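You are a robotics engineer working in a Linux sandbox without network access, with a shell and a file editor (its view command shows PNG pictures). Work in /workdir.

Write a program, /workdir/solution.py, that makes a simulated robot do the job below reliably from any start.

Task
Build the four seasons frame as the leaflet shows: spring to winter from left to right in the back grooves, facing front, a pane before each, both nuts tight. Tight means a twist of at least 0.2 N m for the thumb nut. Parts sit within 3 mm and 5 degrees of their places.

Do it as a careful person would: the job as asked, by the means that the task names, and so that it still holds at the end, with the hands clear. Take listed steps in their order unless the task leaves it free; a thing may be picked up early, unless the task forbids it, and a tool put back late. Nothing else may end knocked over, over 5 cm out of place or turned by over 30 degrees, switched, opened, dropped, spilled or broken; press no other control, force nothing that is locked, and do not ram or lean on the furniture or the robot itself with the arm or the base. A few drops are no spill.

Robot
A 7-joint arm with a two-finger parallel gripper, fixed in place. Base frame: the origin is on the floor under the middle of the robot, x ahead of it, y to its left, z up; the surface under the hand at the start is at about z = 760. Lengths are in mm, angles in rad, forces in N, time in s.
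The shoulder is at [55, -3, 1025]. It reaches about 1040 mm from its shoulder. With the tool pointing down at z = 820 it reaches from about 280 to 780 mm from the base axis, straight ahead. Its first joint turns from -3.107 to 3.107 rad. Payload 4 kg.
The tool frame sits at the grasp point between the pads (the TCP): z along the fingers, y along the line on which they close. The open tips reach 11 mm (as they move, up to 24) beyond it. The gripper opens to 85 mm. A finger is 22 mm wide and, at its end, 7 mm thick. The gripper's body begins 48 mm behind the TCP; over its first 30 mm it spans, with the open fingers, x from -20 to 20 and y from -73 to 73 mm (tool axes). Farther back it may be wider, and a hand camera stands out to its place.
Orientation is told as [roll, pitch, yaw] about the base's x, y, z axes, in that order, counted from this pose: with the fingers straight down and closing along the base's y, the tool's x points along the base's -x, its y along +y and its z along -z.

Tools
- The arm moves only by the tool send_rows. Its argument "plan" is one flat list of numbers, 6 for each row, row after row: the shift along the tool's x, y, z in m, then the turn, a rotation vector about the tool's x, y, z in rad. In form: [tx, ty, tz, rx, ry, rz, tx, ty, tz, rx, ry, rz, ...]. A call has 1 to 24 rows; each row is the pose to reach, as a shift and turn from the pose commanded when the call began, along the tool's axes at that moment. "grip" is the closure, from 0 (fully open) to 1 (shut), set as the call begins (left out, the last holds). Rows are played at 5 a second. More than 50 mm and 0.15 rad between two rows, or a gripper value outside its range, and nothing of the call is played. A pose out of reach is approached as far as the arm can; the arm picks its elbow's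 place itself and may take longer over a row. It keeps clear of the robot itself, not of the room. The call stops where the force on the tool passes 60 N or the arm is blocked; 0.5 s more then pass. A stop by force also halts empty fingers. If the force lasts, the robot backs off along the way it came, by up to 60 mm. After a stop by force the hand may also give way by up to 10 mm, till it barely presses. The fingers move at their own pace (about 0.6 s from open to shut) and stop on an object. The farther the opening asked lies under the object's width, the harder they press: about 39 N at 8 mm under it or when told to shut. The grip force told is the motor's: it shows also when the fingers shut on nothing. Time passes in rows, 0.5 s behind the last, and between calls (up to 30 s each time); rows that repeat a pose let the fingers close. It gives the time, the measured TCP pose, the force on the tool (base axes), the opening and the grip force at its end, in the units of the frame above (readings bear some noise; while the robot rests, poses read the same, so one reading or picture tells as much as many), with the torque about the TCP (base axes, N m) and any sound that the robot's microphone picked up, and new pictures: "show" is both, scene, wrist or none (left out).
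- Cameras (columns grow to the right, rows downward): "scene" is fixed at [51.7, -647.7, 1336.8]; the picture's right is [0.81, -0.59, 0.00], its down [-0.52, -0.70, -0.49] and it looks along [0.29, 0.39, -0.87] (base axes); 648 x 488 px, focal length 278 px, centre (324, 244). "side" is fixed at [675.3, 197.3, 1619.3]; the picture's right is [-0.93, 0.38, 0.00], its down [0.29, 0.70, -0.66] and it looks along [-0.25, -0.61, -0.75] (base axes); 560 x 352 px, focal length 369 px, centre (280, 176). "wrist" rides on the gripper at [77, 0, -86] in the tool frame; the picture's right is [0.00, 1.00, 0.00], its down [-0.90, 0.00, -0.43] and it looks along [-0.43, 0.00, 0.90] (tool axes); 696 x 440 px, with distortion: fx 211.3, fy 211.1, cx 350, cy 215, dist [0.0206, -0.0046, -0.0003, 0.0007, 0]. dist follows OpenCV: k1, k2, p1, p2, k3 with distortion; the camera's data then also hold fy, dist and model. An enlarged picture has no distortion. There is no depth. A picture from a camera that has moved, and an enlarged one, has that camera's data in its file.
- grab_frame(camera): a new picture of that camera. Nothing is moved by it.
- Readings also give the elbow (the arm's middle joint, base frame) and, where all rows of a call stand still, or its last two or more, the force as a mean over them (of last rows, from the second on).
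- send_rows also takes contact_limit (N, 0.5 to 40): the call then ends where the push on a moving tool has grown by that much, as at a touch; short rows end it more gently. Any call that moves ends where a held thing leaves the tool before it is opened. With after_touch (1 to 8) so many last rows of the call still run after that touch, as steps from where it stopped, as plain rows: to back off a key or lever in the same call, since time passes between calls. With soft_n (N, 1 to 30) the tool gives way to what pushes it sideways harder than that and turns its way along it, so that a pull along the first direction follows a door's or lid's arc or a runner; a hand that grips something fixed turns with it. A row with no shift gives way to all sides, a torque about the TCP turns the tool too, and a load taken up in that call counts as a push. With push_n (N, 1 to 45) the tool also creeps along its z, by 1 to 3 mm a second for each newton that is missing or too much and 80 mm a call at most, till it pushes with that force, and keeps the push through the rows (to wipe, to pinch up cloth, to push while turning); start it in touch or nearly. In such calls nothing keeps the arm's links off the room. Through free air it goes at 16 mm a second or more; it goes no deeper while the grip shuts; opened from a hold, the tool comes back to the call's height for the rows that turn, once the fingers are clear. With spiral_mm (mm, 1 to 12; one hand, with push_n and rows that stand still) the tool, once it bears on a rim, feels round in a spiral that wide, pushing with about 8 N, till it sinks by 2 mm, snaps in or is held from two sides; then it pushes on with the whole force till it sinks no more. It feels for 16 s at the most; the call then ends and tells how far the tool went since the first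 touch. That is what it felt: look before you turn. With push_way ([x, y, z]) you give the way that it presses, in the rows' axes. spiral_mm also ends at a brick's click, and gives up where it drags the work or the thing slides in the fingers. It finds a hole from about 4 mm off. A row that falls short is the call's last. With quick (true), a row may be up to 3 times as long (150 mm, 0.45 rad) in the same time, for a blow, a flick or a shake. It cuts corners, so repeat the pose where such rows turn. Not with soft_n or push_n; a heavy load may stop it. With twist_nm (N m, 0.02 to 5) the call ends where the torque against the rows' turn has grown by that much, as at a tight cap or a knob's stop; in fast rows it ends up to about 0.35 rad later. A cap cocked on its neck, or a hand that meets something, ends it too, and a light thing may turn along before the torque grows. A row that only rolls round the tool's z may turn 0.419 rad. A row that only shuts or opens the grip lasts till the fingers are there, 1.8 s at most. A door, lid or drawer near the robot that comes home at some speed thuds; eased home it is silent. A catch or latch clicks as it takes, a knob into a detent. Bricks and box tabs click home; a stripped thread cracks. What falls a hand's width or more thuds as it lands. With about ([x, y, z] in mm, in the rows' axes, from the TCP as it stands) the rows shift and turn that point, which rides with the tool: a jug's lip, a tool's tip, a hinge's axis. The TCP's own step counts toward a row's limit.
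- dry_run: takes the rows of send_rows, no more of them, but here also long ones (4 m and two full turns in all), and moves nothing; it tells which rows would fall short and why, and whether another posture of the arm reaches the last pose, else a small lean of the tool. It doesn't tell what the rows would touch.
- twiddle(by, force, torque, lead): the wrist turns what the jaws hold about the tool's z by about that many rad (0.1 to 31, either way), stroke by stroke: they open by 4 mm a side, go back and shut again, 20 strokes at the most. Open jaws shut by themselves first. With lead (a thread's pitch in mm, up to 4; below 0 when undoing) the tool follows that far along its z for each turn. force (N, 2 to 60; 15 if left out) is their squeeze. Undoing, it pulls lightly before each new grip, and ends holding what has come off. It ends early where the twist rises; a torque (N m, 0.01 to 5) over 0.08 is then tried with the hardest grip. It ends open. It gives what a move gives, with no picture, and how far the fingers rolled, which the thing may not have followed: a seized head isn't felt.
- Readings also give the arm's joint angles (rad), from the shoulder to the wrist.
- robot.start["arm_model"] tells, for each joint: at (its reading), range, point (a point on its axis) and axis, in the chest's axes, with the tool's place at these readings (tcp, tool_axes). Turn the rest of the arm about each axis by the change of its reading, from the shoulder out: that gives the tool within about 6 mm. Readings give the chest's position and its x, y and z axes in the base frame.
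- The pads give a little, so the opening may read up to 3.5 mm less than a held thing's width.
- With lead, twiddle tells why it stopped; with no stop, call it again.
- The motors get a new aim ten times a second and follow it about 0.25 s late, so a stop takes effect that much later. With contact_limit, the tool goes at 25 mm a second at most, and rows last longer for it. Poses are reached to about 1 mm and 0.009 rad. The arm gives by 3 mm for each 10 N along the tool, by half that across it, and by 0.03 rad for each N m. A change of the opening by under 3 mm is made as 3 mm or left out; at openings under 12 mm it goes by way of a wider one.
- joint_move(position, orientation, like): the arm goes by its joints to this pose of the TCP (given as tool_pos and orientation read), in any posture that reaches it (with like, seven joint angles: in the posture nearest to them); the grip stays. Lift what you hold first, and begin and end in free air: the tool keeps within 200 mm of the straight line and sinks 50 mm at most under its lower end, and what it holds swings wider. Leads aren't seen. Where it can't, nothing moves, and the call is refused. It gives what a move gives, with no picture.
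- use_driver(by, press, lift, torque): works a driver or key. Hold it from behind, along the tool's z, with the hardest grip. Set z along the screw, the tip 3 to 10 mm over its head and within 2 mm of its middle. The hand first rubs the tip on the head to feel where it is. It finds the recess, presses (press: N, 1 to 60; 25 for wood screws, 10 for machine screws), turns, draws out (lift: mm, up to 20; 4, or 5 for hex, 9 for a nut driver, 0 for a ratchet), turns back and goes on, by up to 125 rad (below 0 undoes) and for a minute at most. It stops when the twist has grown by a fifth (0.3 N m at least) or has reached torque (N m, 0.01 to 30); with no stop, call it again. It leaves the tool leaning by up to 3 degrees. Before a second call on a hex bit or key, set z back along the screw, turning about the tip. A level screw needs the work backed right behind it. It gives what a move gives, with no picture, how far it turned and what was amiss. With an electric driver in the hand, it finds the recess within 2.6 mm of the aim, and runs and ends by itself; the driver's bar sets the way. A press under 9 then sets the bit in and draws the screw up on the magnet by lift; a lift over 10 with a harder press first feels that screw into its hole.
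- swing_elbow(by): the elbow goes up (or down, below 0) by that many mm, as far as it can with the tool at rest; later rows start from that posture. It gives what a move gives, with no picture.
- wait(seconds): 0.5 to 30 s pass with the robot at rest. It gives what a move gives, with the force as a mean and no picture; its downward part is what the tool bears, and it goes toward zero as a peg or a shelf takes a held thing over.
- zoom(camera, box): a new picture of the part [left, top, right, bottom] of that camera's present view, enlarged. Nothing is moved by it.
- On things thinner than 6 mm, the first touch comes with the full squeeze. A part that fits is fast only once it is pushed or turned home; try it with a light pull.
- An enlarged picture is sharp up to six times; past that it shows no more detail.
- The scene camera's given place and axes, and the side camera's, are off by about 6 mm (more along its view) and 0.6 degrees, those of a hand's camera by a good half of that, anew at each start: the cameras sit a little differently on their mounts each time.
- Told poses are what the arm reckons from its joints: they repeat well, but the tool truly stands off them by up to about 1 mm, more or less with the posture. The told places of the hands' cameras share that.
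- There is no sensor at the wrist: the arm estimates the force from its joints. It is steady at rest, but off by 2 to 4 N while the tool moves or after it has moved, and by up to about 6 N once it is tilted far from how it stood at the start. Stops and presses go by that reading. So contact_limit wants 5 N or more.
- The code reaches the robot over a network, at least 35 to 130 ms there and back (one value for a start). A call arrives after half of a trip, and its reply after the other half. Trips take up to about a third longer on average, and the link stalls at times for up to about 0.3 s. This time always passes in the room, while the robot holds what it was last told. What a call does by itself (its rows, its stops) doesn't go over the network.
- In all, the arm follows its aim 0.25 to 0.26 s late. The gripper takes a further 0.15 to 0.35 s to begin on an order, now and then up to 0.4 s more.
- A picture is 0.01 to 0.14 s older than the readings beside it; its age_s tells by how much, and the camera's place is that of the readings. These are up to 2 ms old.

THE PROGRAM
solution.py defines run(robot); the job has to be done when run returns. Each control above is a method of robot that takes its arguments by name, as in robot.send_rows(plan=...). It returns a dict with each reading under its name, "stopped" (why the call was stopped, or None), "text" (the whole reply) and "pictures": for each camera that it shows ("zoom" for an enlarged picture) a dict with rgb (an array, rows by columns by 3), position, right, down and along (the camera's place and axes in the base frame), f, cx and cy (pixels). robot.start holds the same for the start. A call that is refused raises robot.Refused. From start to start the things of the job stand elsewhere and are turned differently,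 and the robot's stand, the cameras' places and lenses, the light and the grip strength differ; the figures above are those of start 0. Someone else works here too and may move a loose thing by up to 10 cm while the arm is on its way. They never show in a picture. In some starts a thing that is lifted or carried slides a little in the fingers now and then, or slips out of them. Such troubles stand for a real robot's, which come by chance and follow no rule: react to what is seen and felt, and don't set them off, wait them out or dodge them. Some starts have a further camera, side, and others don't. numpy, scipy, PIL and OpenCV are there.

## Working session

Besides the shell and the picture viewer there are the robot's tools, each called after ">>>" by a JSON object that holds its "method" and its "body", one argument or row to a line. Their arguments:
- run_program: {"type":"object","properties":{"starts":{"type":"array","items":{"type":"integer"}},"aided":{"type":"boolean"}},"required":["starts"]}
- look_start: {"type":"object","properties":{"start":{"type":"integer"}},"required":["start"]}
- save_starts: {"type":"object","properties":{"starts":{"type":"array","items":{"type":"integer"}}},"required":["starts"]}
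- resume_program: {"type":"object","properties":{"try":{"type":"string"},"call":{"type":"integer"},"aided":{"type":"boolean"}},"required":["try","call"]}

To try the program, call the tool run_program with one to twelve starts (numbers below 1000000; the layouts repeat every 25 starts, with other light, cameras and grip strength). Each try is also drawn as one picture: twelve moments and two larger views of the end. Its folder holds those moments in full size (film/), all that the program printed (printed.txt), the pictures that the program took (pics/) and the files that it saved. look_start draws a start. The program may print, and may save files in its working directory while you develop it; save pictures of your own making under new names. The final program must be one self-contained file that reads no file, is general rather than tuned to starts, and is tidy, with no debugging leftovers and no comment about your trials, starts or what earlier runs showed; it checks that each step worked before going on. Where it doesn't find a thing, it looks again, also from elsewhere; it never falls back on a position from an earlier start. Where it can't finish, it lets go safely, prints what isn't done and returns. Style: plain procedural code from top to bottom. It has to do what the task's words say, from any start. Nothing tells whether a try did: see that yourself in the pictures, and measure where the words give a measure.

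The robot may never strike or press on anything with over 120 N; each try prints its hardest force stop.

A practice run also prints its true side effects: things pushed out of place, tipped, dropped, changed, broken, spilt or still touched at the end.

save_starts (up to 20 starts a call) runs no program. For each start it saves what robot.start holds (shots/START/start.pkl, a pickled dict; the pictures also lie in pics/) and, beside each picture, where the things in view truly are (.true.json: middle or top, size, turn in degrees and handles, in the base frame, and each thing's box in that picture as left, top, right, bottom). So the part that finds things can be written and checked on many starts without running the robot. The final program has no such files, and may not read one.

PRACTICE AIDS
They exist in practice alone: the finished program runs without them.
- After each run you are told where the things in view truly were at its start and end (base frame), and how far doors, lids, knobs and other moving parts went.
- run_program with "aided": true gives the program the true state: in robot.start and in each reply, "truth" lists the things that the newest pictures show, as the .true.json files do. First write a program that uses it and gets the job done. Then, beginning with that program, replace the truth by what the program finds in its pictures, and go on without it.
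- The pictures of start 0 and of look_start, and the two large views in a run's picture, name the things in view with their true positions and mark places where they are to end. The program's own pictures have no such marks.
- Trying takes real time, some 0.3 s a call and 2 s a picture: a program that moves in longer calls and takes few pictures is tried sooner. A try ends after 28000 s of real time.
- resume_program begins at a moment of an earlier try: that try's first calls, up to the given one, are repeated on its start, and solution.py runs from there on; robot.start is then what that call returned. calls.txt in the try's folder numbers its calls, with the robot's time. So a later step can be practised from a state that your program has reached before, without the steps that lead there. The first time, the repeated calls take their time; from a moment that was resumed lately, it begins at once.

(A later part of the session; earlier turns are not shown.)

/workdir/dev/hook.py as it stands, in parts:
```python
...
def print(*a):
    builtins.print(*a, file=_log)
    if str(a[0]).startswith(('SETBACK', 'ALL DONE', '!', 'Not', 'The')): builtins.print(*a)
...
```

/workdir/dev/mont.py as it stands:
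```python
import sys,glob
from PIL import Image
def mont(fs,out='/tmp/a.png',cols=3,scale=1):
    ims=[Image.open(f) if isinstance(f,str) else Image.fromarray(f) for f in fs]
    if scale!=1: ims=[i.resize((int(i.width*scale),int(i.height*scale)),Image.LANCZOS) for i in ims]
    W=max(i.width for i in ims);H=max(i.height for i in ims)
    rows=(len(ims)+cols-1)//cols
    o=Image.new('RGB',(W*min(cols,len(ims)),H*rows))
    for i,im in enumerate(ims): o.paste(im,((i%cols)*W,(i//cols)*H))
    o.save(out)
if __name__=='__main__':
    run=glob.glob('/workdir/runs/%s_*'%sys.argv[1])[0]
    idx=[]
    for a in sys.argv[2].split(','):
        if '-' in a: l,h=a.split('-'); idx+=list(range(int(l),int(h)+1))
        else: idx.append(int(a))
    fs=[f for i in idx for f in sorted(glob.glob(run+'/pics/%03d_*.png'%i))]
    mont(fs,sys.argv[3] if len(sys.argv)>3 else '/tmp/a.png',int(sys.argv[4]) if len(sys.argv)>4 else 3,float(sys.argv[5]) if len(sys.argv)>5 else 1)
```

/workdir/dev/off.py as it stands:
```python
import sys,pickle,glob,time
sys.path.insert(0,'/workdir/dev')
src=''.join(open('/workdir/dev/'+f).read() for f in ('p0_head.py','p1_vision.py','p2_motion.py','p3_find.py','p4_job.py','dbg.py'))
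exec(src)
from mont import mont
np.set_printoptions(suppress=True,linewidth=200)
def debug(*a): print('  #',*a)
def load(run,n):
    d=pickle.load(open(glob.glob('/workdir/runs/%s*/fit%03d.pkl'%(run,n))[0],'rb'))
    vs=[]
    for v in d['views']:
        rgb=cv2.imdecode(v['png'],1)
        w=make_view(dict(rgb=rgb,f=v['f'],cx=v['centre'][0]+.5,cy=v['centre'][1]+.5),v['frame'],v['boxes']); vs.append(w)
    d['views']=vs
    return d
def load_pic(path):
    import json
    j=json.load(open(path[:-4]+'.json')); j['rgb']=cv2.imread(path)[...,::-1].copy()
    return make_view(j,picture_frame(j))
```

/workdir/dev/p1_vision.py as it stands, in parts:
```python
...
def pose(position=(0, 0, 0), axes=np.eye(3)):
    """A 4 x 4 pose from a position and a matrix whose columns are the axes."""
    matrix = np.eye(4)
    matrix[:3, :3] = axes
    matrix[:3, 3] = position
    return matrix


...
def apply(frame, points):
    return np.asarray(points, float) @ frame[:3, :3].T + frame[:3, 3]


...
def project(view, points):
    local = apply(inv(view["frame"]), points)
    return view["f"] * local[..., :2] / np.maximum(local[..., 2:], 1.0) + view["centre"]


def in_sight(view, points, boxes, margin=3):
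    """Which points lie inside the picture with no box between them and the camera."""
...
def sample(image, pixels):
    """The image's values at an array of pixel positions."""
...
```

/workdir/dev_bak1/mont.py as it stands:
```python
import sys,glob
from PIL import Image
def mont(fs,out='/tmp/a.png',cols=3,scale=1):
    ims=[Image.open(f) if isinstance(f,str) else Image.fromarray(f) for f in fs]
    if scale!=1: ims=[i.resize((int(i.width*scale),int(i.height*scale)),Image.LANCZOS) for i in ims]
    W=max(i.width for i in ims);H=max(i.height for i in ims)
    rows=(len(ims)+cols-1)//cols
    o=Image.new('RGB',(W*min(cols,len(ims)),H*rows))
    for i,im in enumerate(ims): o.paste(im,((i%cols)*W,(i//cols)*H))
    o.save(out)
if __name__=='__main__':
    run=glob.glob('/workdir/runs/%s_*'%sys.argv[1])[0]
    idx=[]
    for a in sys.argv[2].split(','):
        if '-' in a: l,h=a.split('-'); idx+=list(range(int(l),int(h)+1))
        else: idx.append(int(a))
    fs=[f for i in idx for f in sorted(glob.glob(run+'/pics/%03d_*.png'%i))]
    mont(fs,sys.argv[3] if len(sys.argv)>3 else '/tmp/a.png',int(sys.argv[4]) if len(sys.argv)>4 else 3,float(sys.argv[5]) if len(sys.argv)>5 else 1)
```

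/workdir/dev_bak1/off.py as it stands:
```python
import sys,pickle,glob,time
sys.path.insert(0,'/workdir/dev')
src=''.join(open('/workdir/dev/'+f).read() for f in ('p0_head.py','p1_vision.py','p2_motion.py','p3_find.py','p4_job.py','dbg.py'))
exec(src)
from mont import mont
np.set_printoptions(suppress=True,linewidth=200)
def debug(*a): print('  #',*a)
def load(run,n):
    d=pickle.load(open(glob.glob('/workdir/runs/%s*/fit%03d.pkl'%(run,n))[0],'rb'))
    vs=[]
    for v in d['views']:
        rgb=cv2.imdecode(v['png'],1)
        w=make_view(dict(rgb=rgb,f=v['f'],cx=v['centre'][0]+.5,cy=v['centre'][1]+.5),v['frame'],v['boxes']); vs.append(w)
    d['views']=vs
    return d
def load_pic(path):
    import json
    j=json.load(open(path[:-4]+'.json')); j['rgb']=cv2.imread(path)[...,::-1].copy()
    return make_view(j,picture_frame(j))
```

View /tmp/a.png

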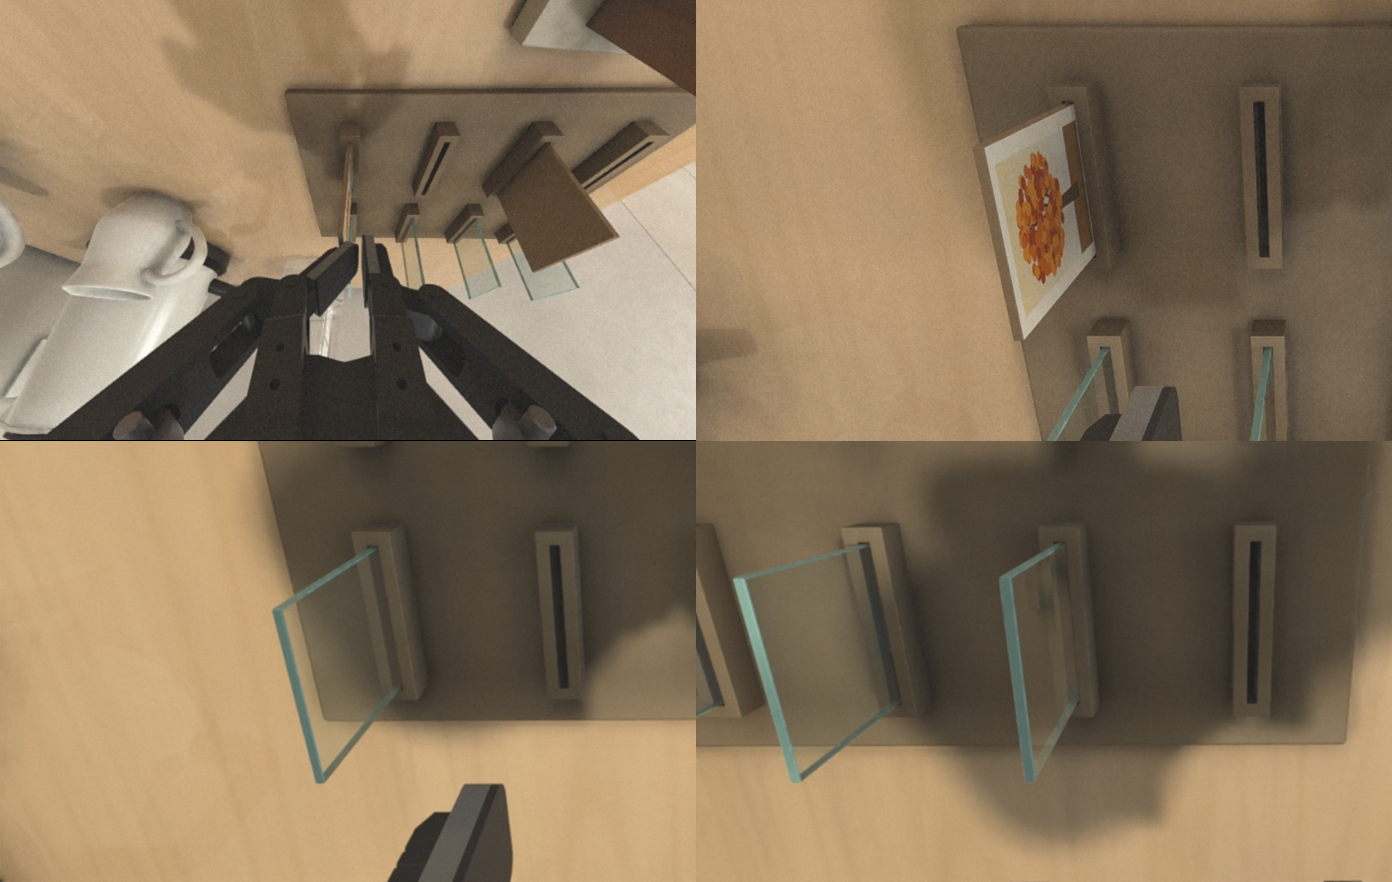

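```bash
cd /workdir
python3 - <<'EOF'
exec(open('/workdir/dev/off.py').read())
# measure holder slot
job=pickle.load(open('/workdir/runs/017_start103/state_145.pkl','rb')) if 0 else None
for run,n in (('017_start103',65),('017_start111',40),('017_start103',55)):
    d=load(run,n); v=d['views'][0]; B=d['frame']
    for hx in (-48,48):
      for hy in (-100,-34,32,98):
        f=B@pose((hx,hy,16))
        if not in_sight(v,apply(f,[(-34,-7,0),(34,7,0)]),[]).all(): continue
        ys=np.arange(-9,9,.1); xs=np.arange(-37,37,.1)
        g=np.stack(np.broadcast_arrays(xs[None],ys[:,None],0.),-1); im=sample(v['features'],project(v,apply(f,g)))[...,0]
        py=np.gradient(gaussian_filter1d(im[:,170:570].mean(1),2)); px=np.gradient(gaussian_filter1d(im[80:100].mean(0),2))
        m=abs(ys)<4; k=(abs(xs)<31.5)&(abs(xs)>26)
        print(run,hx,hy,'y',ys[m][py[m].argmin()].round(1),ys[m][py[m].argmax()].round(1),'x',xs[k][px[k].argmin()].round(1),xs[k][px[k].argmax()].round(1))
EOF
grep -h "measure_held" runs/017_start{103,104,105,110,38}/log.txt | awk '{print}' | sed 's/.* d //' | awk -F'[][ ]+' '{if ($2>1.2||$2<-1.2||$6>1.2||$6<-1.2) print}'; grep -B3 -A12 "touched" runs/017_start104/log.txt | grep -E "aligned|touched|build_nut" | cut -c1-120
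python3 - <<'EOF'
import sys,glob; sys.path.insert(0,'/workdir/dev')
from mont import mont
from PIL import Image
import numpy as np
a=Image.open('/workdir/start0/pics/000_scene.png'); b=Image.open('/workdir/start0/pics/000_side.png')
mont([np.array(a.convert('RGB')),np.array(b.convert('RGB'))],'/tmp/a.png',2)
EOF
```

```text
017_start103 -48 32 y -1.8 2.0 x -28.9 28.4
017_start103 -48 98 y -1.8 2.3 x 27.4 28.6
017_start111 48 32 y -1.8 2.0 x -28.5 28.8
017_start111 48 98 y -1.3 3.5 x 27.5 29.1
017_start103 -48 -100 y -2.1 1.6 x -28.7 28.4
017_start103 -48 -34 y -2.5 1.9 x 28.1 28.9
017_start103 -48 32 y -2.0 2.0 x 27.8 28.6
[ 7.3  0.6 -0.2  0.4  0.5  0.3]
  aligned t=476 [-0.3  0.4 17.1 -0.   0.4  0. ] F [ 0.  -0.6  0. ] w 25.6
  touched t=480 [ 1.  -0.2  9.6 -0.   0.2 -0. ] F [-1.2 -0.1  3.7] w 25.6
  aligned t=522 [ 0.2  0.6 17.   0.1 -0.3 -0.2] F [ 0.4 -0.6 -0.3] w 24.3
  touched t=524 [ 0.5  0.7 11.   0.  -0.  -0.1] F [ 0.5  1.2 -0.7] w 24.3
  fit091 build_nut q=0.61 n=75 [ 1.4 -0.  16.5] yaw 0.0 lean 179.4 d [ 0.4 -0.4 -0.8  0.  -0.9  0. ]
  aligned t=530 [-0.4  0.3 17.6  0.1  0.2  0.3] F [ 0.9  0.6 -0.4] w 24.3
  touched t=533 [ 0.3  0.2 12.8  0.1 -0.1  0.2] F [-1.8  1.1  4.9] w 24.3
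  fit093 build_nut q=0.63 n=75 [ 1.1 -0.  16.6] yaw 0.0 lean 179.5 d [-0.3 -0.  -0.1  0.   0.2  0. ]
  aligned t=536 [-0.5 -0.1 17.7 -0.2 -0.2 -0.2] F [ 2.3 -0.4 -0.4] w 24.3
  touched t=540 [ 0.1 -0.  12.7 -0.2 -0.2 -0.2] F [-0.7 -0.2  4.2] w 24.3
  fit095 build_nut q=0.62 n=75 [ 0.9 -0.1 16.4] yaw 0.0 lean 179.6 d [-0.2  0.1  0.2  0.   0.1  0. ]
  aligned t=544 [ 0.4  0.  17.5  0.2  0.5 -0.2] F [0.9 1.3 0.9] w 24.3
  touched t=547 [ 0.9 -0.6 10.1  0.1  0.5 -0.2] F [-1.3  0.7  6. ] w 24.3
```

```bash
cd /workdir; wc -l dev/*.py; cat dev/p0_head.py dev/p1_vision.py
```

```text
   45 dev/base.py
   23 dev/dbg.py
   21 dev/e1.py
   33 dev/e2.py
   38 dev/e3.py
   18 dev/e4.py
   89 dev/hook.py
   18 dev/mont.py
    3 dev/noscrew.py
   19 dev/off.py
   48 dev/p0_head.py
  355 dev/p1_vision.py
  138 dev/p2_motion.py
  236 dev/p3_find.py
  401 dev/p4_job.py
    6 dev/resume.py
   15 dev/scan.py
   18 dev/vis0.py
    6 dev/x1.py
   37 dev/x2.py
   18 dev/x3.py
   18 dev/x4.py
 1603 total
"""Builds the four seasons frame: posts, pictures, panes, top rail and thumb nuts.

Lengths are in mm and angles in rad. Poses are 4 x 4 matrices in the robot's base frame.
"""
import cv2
import numpy as np
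from numpy.linalg import inv
from scipy.ndimage import gaussian_filter1d, grey_dilation
from scipy.optimize import least_squares, linear_sum_assignment
from scipy.spatial.transform import Rotation

# The kit's measures. Heights on the frame count from the top face of its base.
TABLE_Z = 760.0
BASE_HEIGHT = 20.0
BASE_HALF_WIDTH = 33.9
PITCH = 63.4
MORTISES = (-PITCH, 0.0, PITCH)
BAYS = (-1.5 * PITCH, -0.5 * PITCH, 0.5 * PITCH, 1.5 * PITCH)
GROOVE_Y = 4.8
POST_TOP = 88.0
POST_LENGTH = 102.0
TENON = 14.0
STUD_X = 128.7
STUD_TOP = 108.0
PLATE_WIDTH, PLATE_HEIGHT = 56.0, 86.0
PLATE_GRIP = 14.0
RAIL_LENGTH, RAIL_WIDTH, RAIL_HEIGHT = 280.0, 28.0, 10.0
NUT_RADIUS, NUT_HEIGHT, WHEEL_HEIGHT = 12.75, 13.0, 9.0
THREAD_PITCH = 1.0
NUT_GRIP = 8.5
RUN_DOWN_TORQUE, FINAL_TORQUE = 0.3, 0.45
BOARD_HEIGHT = 8.0
CARRY_HEIGHT = 148.0
# The colour of each picture's tree, as a share of its white border's.
SEASONS = {"spring": (0.86, 0.56, 0.70), "summer": (0.40, 0.58, 0.34),
           "autumn": (0.75, 0.42, 0.22), "winter": (0.47, 0.51, 0.63)}

# The robot.
TOOL_DOWN = np.diag([-1.0, 1.0, -1.0])
WRIST_TO_TCP = 310.0
EASY_REACH = 716.0
ROLL_LIMIT = 2.95


class Setback(Exception):
    """A step did not work out as planned."""


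# ---------------------------------------------------------------- geometry

def rot(vector):
    return Rotation.from_rotvec(vector).as_matrix()


def rot_z(angle):
    return rot([0.0, 0.0, angle])


def pose(position=(0, 0, 0), axes=np.eye(3)):
    """A 4 x 4 pose from a position and a matrix whose columns are the axes."""
    matrix = np.eye(4)
    matrix[:3, :3] = axes
    matrix[:3, 3] = position
    return matrix


def shifted(frame, step):
    """The frame after a shift and a turn (six numbers) along its own axes."""
    return frame @ pose(step[:3], rot(step[3:]))


def apply(frame, points):
    return np.asarray(points, float) @ frame[:3, :3].T + frame[:3, 3]


def difference(start, end):
    """The shift and turn, along the axes of start, that lead to end."""
    step = inv(start) @ end
    return np.r_[step[:3, 3], Rotation.from_matrix(step[:3, :3]).as_rotvec()]


def heading(frame):
    return np.arctan2(frame[1, 0], frame[0, 0])


def lean(frame):
    return np.arccos(np.clip(frame[2, 2], -1, 1))


def upright(frame):
    return pose(frame[:3, 3], rot_z(heading(frame)))


QUARTER_TURN = pose(axes=rot_z(np.pi / 2))


# ---------------------------------------------------------------- part models
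# A model holds the edges that show in pictures and the boxes that hide things.

def outline(corners):
    return [(corners[i - 1], corners[i]) for i in range(len(corners))]


def rectangle(x0, x1, y0, y1, z):
    return outline([(x0, y0, z), (x1, y0, z), (x1, y1, z), (x0, y1, z)])


def circle(x, y, z, radius, sides=16):
    angles = np.arange(sides) * 2 * np.pi / sides
    return outline([(x + radius * np.cos(a), y + radius * np.sin(a), z) for a in angles])


def uprights(xs, ys, z0, z1):
    return [((x, y, z0), (x, y, z1)) for x in xs for y in ys]


def box_edges(x0, x1, y0, y1, z0, z1):
    return (rectangle(x0, x1, y0, y1, z0) + rectangle(x0, x1, y0, y1, z1)
            + uprights((x0, x1), (y0, y1), z0, z1))


def model(edges, boxes):
    return {"edges": np.array(edges, float).reshape(-1, 2, 3),
            "boxes": [(np.eye(4), np.array(b, float).reshape(3, 2)) for b in boxes]}


def placed_boxes(part, frame):
    return [(frame @ own, np.array(limits)) for own, limits in part["boxes"]]


def combined(*placed):
    """One model from several (model, pose) pairs."""
    return {"edges": np.concatenate([apply(f, m["edges"]) for m, f in placed]),
            "boxes": [b for m, f in placed for b in placed_boxes(m, f)]}


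def ribs(core, tip, z0, z1):
    """Edges and boxes of the three ribs that form the two grooves on a post's side."""
    edges = uprights([tip], (-12, 12), z0, z1) + uprights([tip], (-6.9, -2.7, 2.7, 6.9), z0, z1 - 4)
    boxes = []
    for y0, y1, top0, top1 in ((-12, -6.9, -12, -8.4), (-2.7, 2.7, -1.2, 1.2), (6.9, 12, 8.4, 12)):
        edges += [((tip, y0, z0), (tip, y1, z0)), ((tip, top0, z1), (tip, top1, z1))]
        boxes.append((min(core, tip), max(core, tip), y0, y1, z0, z1 - 1))
    return edges, boxes


def post_model():
    """Origin: the middle of the tenon's end; z up the post and y through its two grooved sides."""
    edges = rectangle(-3, 3, -8, 8, 0) + uprights((-3, 3), (-8, 8), 0, TENON)
    boxes = [(-3, 3, -8, 8, 0, TENON), (-3, 3, -12, 12, TENON, POST_LENGTH)]
    for side in (-1, 1):
        more_edges, more_boxes = ribs(3 * side, 7 * side, TENON, POST_LENGTH)
        edges += more_edges + [((-7, 12 * side, z), (7, 12 * side, z)) for z in (TENON, POST_LENGTH)]
        boxes += more_boxes
    return combined((model(edges, boxes), QUARTER_TURN))


def base_model():
    """Origin: the middle of the top face; x to the right and y to the back."""
    edges = rectangle(-144.9, 144.9, -BASE_HALF_WIDTH, BASE_HALF_WIDTH, 0)
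    boxes = [(-145, 145, -BASE_HALF_WIDTH, BASE_HALF_WIDTH, -20, 0)]
    for x in MORTISES:
        edges += rectangle(x - 3.4, x + 3.4, -8.4, 8.4, 0)
    for side in (-1, 1):
        tip, core, back = (side * (2 * PITCH + d) for d in (-7, -3, 9))
        more_edges, more_boxes = ribs(core, tip, 0, POST_TOP)
        edges += more_edges + uprights([back], (-12, 12), 0, POST_TOP)
        for z in (0, POST_TOP):
            edges += [((tip, y, z), (back, y, z)) for y in (-12, 12)] + [((back, -12, z), (back, 12, z))]
        stud = side * STUD_X
        boxes += more_boxes + [(min(core, back), max(core, back), -12, 12, 0, POST_TOP),
                               (stud - 3.5, stud + 3.5, -3.5, 3.5, POST_TOP, STUD_TOP)]
    return model(edges, boxes)


def plate_model():
    """A picture or a pane. Origin: the middle of its lower edge; a picture faces along -y."""
    size = (-PLATE_WIDTH / 2, PLATE_WIDTH / 2, -1.5, 1.5, 0, PLATE_HEIGHT)
    return model(box_edges(*size), [size])


def rail_model():
    """Origin: the middle of its underside."""
    size = (-RAIL_LENGTH / 2, RAIL_LENGTH / 2, -RAIL_WIDTH / 2, RAIL_WIDTH / 2, 0, RAIL_HEIGHT)
    holes = [e for x in (-STUD_X, STUD_X) for e in circle(x, 0, RAIL_HEIGHT, 4.0, 12)]
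    return model(box_edges(*size) + holes, [size])


def nut_model():
    """Origin: the middle of its top face."""
    edges = circle(0, 0, 0, 3.9, 12) + [e for z in (0, -WHEEL_HEIGHT) for e in circle(0, 0, z, NUT_RADIUS + 0.1, 24)]
    strip = model([], [(-0.96 * NUT_RADIUS, 0.96 * NUT_RADIUS, -3.3, 3.3, -WHEEL_HEIGHT, 0)])
    return combined((model(edges, []), np.eye(4)), *[(strip, pose(axes=rot_z(k * np.pi / 6))) for k in range(6)])


def post_board_model():
    """Origin: the middle of its top face."""
    sockets = [(-63, -47, y - 13, y + 13, 0, 16) for y in (-30, 38, 106)]
    rests = [(31, 79, y - 5, y + 5, 0, 8) for y in (-90, 90)]
    return model(rectangle(-100, 100, -150, 150, 0), sockets + rests + [(-100, 100, -150, 150, -BOARD_HEIGHT, 0)])


def plate_board_model():
    """Origin: the middle of its top face."""
    holders = [(x - 33.7, x + 33.7, y - 7, y + 7, 0, 16) for x in (-48, 48) for y in (-100, -34, 32, 98)]
    return model(rectangle(-100, 100, -140, 140, 0) + [e for h in holders for e in rectangle(*h[:4], 16)],
                 holders)


BASE, POST, PLATE, RAIL, NUT = base_model(), post_model(), plate_model(), rail_model(), nut_model()
BOARDS = {"post board": post_board_model(), "plate board": plate_board_model()}


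def kit_parts():
    """The parts that come on the two boards, each with its place on its board."""
    def part(name, shape, board, place):
        return {"name": name, "model": shape, "board": board, "place": place, "state": "stored"}

    parts = [part("post", POST, "post board", pose((-55, y, 2)) @ QUARTER_TURN) for y in (-30, 38, 106)]
    for name, x in (("picture", 48), ("pane", -48)):
        parts += [part(name, PLATE, "plate board", pose((x, y, 0))) for y in (-100, -34, 32, 98)]
    parts.append(part("rail", RAIL, "post board", pose((55, 0, 8)) @ QUARTER_TURN))
    return parts + [part("nut", NUT, None, None) for _ in range(2)]


def hand_boxes(tool, width):
    """Boxes that hold the fingers and the gripper's body at this opening."""
    half = width / 2
    tip = fingertip(width) + 1.5
    boxes = [(-40, 40, -75, 75, -120, -52)]
    for inner, outer, depth, z0, z1 in ((0.3, 9, 12.5, tip - 41, tip), (3, 17, 12.5, tip - 41, tip - 8),
                                        (3, 30, 16, -60, tip - 30), (3, 65, 21, -60, tip - 44)):
        boxes += [(-depth, depth, half + inner, half + outer, z0, z1),
                  (-depth, depth, -half - outer, -half - inner, z0, z1)]
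    return placed_boxes(model([], boxes), tool)


def hand_points(width):
    """Points on the fingers, the gripper's body and its camera at this opening, in the tool's frame."""
    half, tip = width / 2, fingertip(width)
    rims = ((11, half, tip), (11, half + 7, tip), (12, half + 14, tip - 14), (16, half + 30, tip - 35), (21, 73, -48))
    points = [(depth * k, side * y, z) for depth, y, z in rims for side in (-1, 1) for k in np.linspace(-1, 1, 5)]
    return np.array(points + [(x, y, -68) for x in (45, 70, 100) for y in range(-50, 51, 20)])


def clearance(points, boxes):
    """The least distance between some points and some boxes."""
    gaps = [np.inf]
    for frame, limits in boxes:
        local = apply(inv(frame), points)
        outside = np.maximum(limits[:, 0] - local, local - limits[:, 1])
        gaps.append(np.min(np.linalg.norm(np.maximum(outside, 0), axis=1) + np.minimum(outside.max(1), 0)))
    return min(gaps)


def fingertip(width):
    """How far the fingertips reach beyond the TCP at this opening."""
    return float(np.interp(width, (0, 15, 30, 45, 60, 72, 85), (24.3, 24.2, 23.4, 21.7, 19, 15.8, 11)))


# ---------------------------------------------------------------- fitting models to pictures

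def make_view(picture, frame, boxes=()):
    """A picture ready for measuring; frame is its camera's pose (right, down, along)."""
    level = np.log(picture["rgb"].astype(np.float32) + 12)
    features = np.dstack([level.mean(2), 2 * (level[..., 0] - level[..., 1]),
                          2 * (level[..., 1] - level[..., 2])])
    return {"rgb": picture["rgb"], "features": features, "frame": frame, "f": picture["f"],
            "centre": np.array([picture["cx"], picture["cy"]]) - 0.5, "boxes": list(boxes)}


def project(view, points):
    local = apply(inv(view["frame"]), points)
    return view["f"] * local[..., :2] / np.maximum(local[..., 2:], 1.0) + view["centre"]


def in_sight(view, points, boxes, margin=3):
    """Which points lie inside the picture with no box between them and the camera."""
    pixels = project(view, points)
    size = np.array(view["rgb"].shape[1::-1])
    seen = np.all((pixels > margin) & (pixels < size - 1 - margin), axis=-1)
    seen &= apply(inv(view["frame"]), points)[..., 2] > 20
    for frame, limits in list(boxes) + view["boxes"]:
        back = inv(frame)
        eye = apply(back, view["frame"][:3, 3])
        ray = apply(back, points) - eye + 1e-9
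        near, far = (limits[:, 0] + 0.15 - eye) / ray, (limits[:, 1] - 0.15 - eye) / ray
        enter, leave = np.minimum(near, far).max(-1), np.maximum(near, far).min(-1)
        seen &= ~((enter < leave) & (enter < 1) & (leave > 0))
    return seen


def sample(image, pixels):
    """The image's values at an array of pixel positions."""
    flat = pixels.reshape(-1, 2).astype(np.float32)
    padded = np.resize(flat, (-(-len(flat) // 1024), 1024, 2))
    values = cv2.remap(image, padded[..., 0], padded[..., 1], cv2.INTER_LINEAR,
                       borderMode=cv2.BORDER_REPLICATE)
    return values.reshape(-1, *image.shape[2:])[:len(flat)].reshape(*pixels.shape[:-1], *image.shape[2:])


def edge_pieces(view, part, frame, others, reach):
    """Cuts the visible edges into pieces and reads the picture's contrast across each."""
    edges = part["edges"]
    ends = project(view, apply(frame, edges))
    counts = np.clip(np.ceil(np.linalg.norm(ends[:, 1] - ends[:, 0], axis=1) / 22), 1, 24).astype(int)
    owner = np.repeat(np.arange(len(edges)), counts)
    middle = np.concatenate([(np.arange(n) + 0.5) / n for n in counts])
    shares = middle[:, None] + np.linspace(-0.4, 0.4, 7) / counts[owner, None]
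    points = edges[owner, :1] + shares[..., None] * (edges[owner, 1:] - edges[owner, :1])
    world = apply(frame, points)
    pixels = project(view, world)
    along = pixels[:, -1] - pixels[:, 0]
    length = np.linalg.norm(along, axis=1)
    keep = in_sight(view, world[:, ::3], placed_boxes(part, frame) + list(others)).all(1) & (length > 2)
    if not keep.any():
        return None
    points, pixels, along, length = points[keep, 3], pixels[keep], along[keep], length[keep]
    normal = np.c_[-along[:, 1], along[:, 0]] / length[:, None]
    offsets = np.arange(-reach, reach + 1)
    strips = sample(view["features"], pixels[:, :, None] + offsets[:, None] * normal[:, None, None])
    slope = gaussian_filter1d(strips.mean(1), 1.0, axis=1, order=1)
    moves = [project(view, apply(shifted(frame, step), points)) for step in np.eye(6) * 1e-3]
    jacobian = np.stack([((m - pixels[:, 3]) * normal).sum(1) * 1e3 for m in moves], axis=1)
    scale = view["f"] / apply(inv(view["frame"]) @ frame, points)[:, 2]
    return {"points": points, "pixels": pixels[:, 3], "normal": normal, "jacobian": jacobian,
            "contrast": np.linalg.norm(slope, axis=2), "scale": scale, "edge": owner[keep],
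            "weight": np.clip(length / 12, 0.3, 1.0)}


def gather_pieces(views, part, frame, others, reach):
    found = [(i, edge_pieces(view, part, frame, others, reach)) for i, view in enumerate(views)]
    found = [dict(p, view=np.full(len(p["edge"]), i)) for i, p in found if p is not None]
    if not found:
        return None
    pieces = {key: np.concatenate([p[key] for p in found]) for key in found[0]}
    contrast = pieces["contrast"]
    left, right = np.roll(contrast, 1, axis=1), np.roll(contrast, -1, axis=1)
    peak = (contrast >= left) & (contrast > right)
    peak[:, [0, -1]] = False
    excess = np.maximum(contrast - 1.5 * np.median(contrast, axis=1, keepdims=True), 0)
    pieces["strength"] = peak * excess / (excess + 0.03) * pieces["weight"][:, None]
    pieces["offset"] = (np.arange(-reach, reach + 1)
                        + peak * 0.5 * (right - left) / np.maximum(2 * contrast - left - right, 1e-6))
    return pieces


def settle(pieces, step, prior, spread, widths):
    """Pulls a pose step onto the nearest edges, within ever narrower bands (pixels)."""
    rows = np.arange(len(pieces["edge"]))
    jacobian = pieces["jacobian"]
    noise = np.maximum(0.5, 0.15 * pieces["scale"])
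    for width in widths:
        band = np.maximum(width, 1.6 * noise)
        miss = pieces["offset"] - (jacobian @ step)[:, None]
        support = pieces["strength"] * np.exp(-0.5 * (miss / band[:, None]) ** 2)
        best = support.argmax(1)
        support, offset = support[rows, best], pieces["offset"][rows, best]
        weight = support / band ** 2
        information = jacobian.T @ (weight[:, None] * jacobian) + np.diag(spread ** -2.0)
        step = np.linalg.solve(information, jacobian.T @ (weight * offset) + prior / spread ** 2)
    return step, support, offset, information


def fit(views, part, guess, spread, others=()):
    """The part's pose that matches the pictures best.

    spread tells how far the guess may be off along and about the part's axes.
    The result's quality is the share of the visible edges that the pictures show.
    """
    spread = np.maximum(np.array(spread, float), 1e-5)
    nothing = {"frame": guess, "quality": 0.0, "count": 0}
    pieces = gather_pieces(views, part, guess, others, 4)
    if pieces is None:
        return nothing
    travel = np.linalg.norm(pieces["jacobian"] * spread, axis=1)
    reach = int(np.clip(3 * np.percentile(travel, 90) + 6, 8, 150))
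    pieces = gather_pieces(views, part, guess, others, reach)
    blur = max(1.0, np.median(travel) / 7)
    landscape = grey_dilation(pieces["strength"], structure=np.zeros((1, 2 * int(blur) + 1)))
    landscape = gaussian_filter1d(landscape, blur, axis=1)
    trials = np.random.default_rng(0).normal(size=(6000, 6)) * 1.2
    trials[0] = 0
    columns = np.clip(np.rint((trials * spread) @ pieces["jacobian"].T).astype(int) + reach, 0, 2 * reach)
    scores = landscape[np.arange(len(landscape)), columns].sum(1)
    best_score, best_step = -np.inf, None
    for index in np.r_[0, np.argsort(-scores)[:24]]:
        step, support, _, _ = settle(pieces, trials[index] * spread, np.zeros(6), spread,
                                     blur * np.array([2, 1.5, 1, 0.7, 0.4, 0, 0]))
        score = support.sum() - 0.01 * len(support) * np.sum((step / spread) ** 2) / 2
        if score > best_score:
            best_score, best_step = score, step
    frame = shifted(guess, best_step)
    for _ in range(2):
        pieces = gather_pieces(views, part, frame, others, 10)
        if pieces is None:
            return nothing
        step, support, offset, information = settle(pieces, np.zeros(6), difference(frame, guess),
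                                                    spread, (2, 1.5, 1, 0))
        frame = shifted(frame, step)
    return {"frame": frame, "quality": support.sum() / pieces["weight"].sum(), "count": len(support),
            "doubt": np.sqrt(np.diag(inv(information))), "support": support, "pieces": pieces,
            "matches": pieces["pixels"] + offset[:, None] * pieces["normal"]}
```

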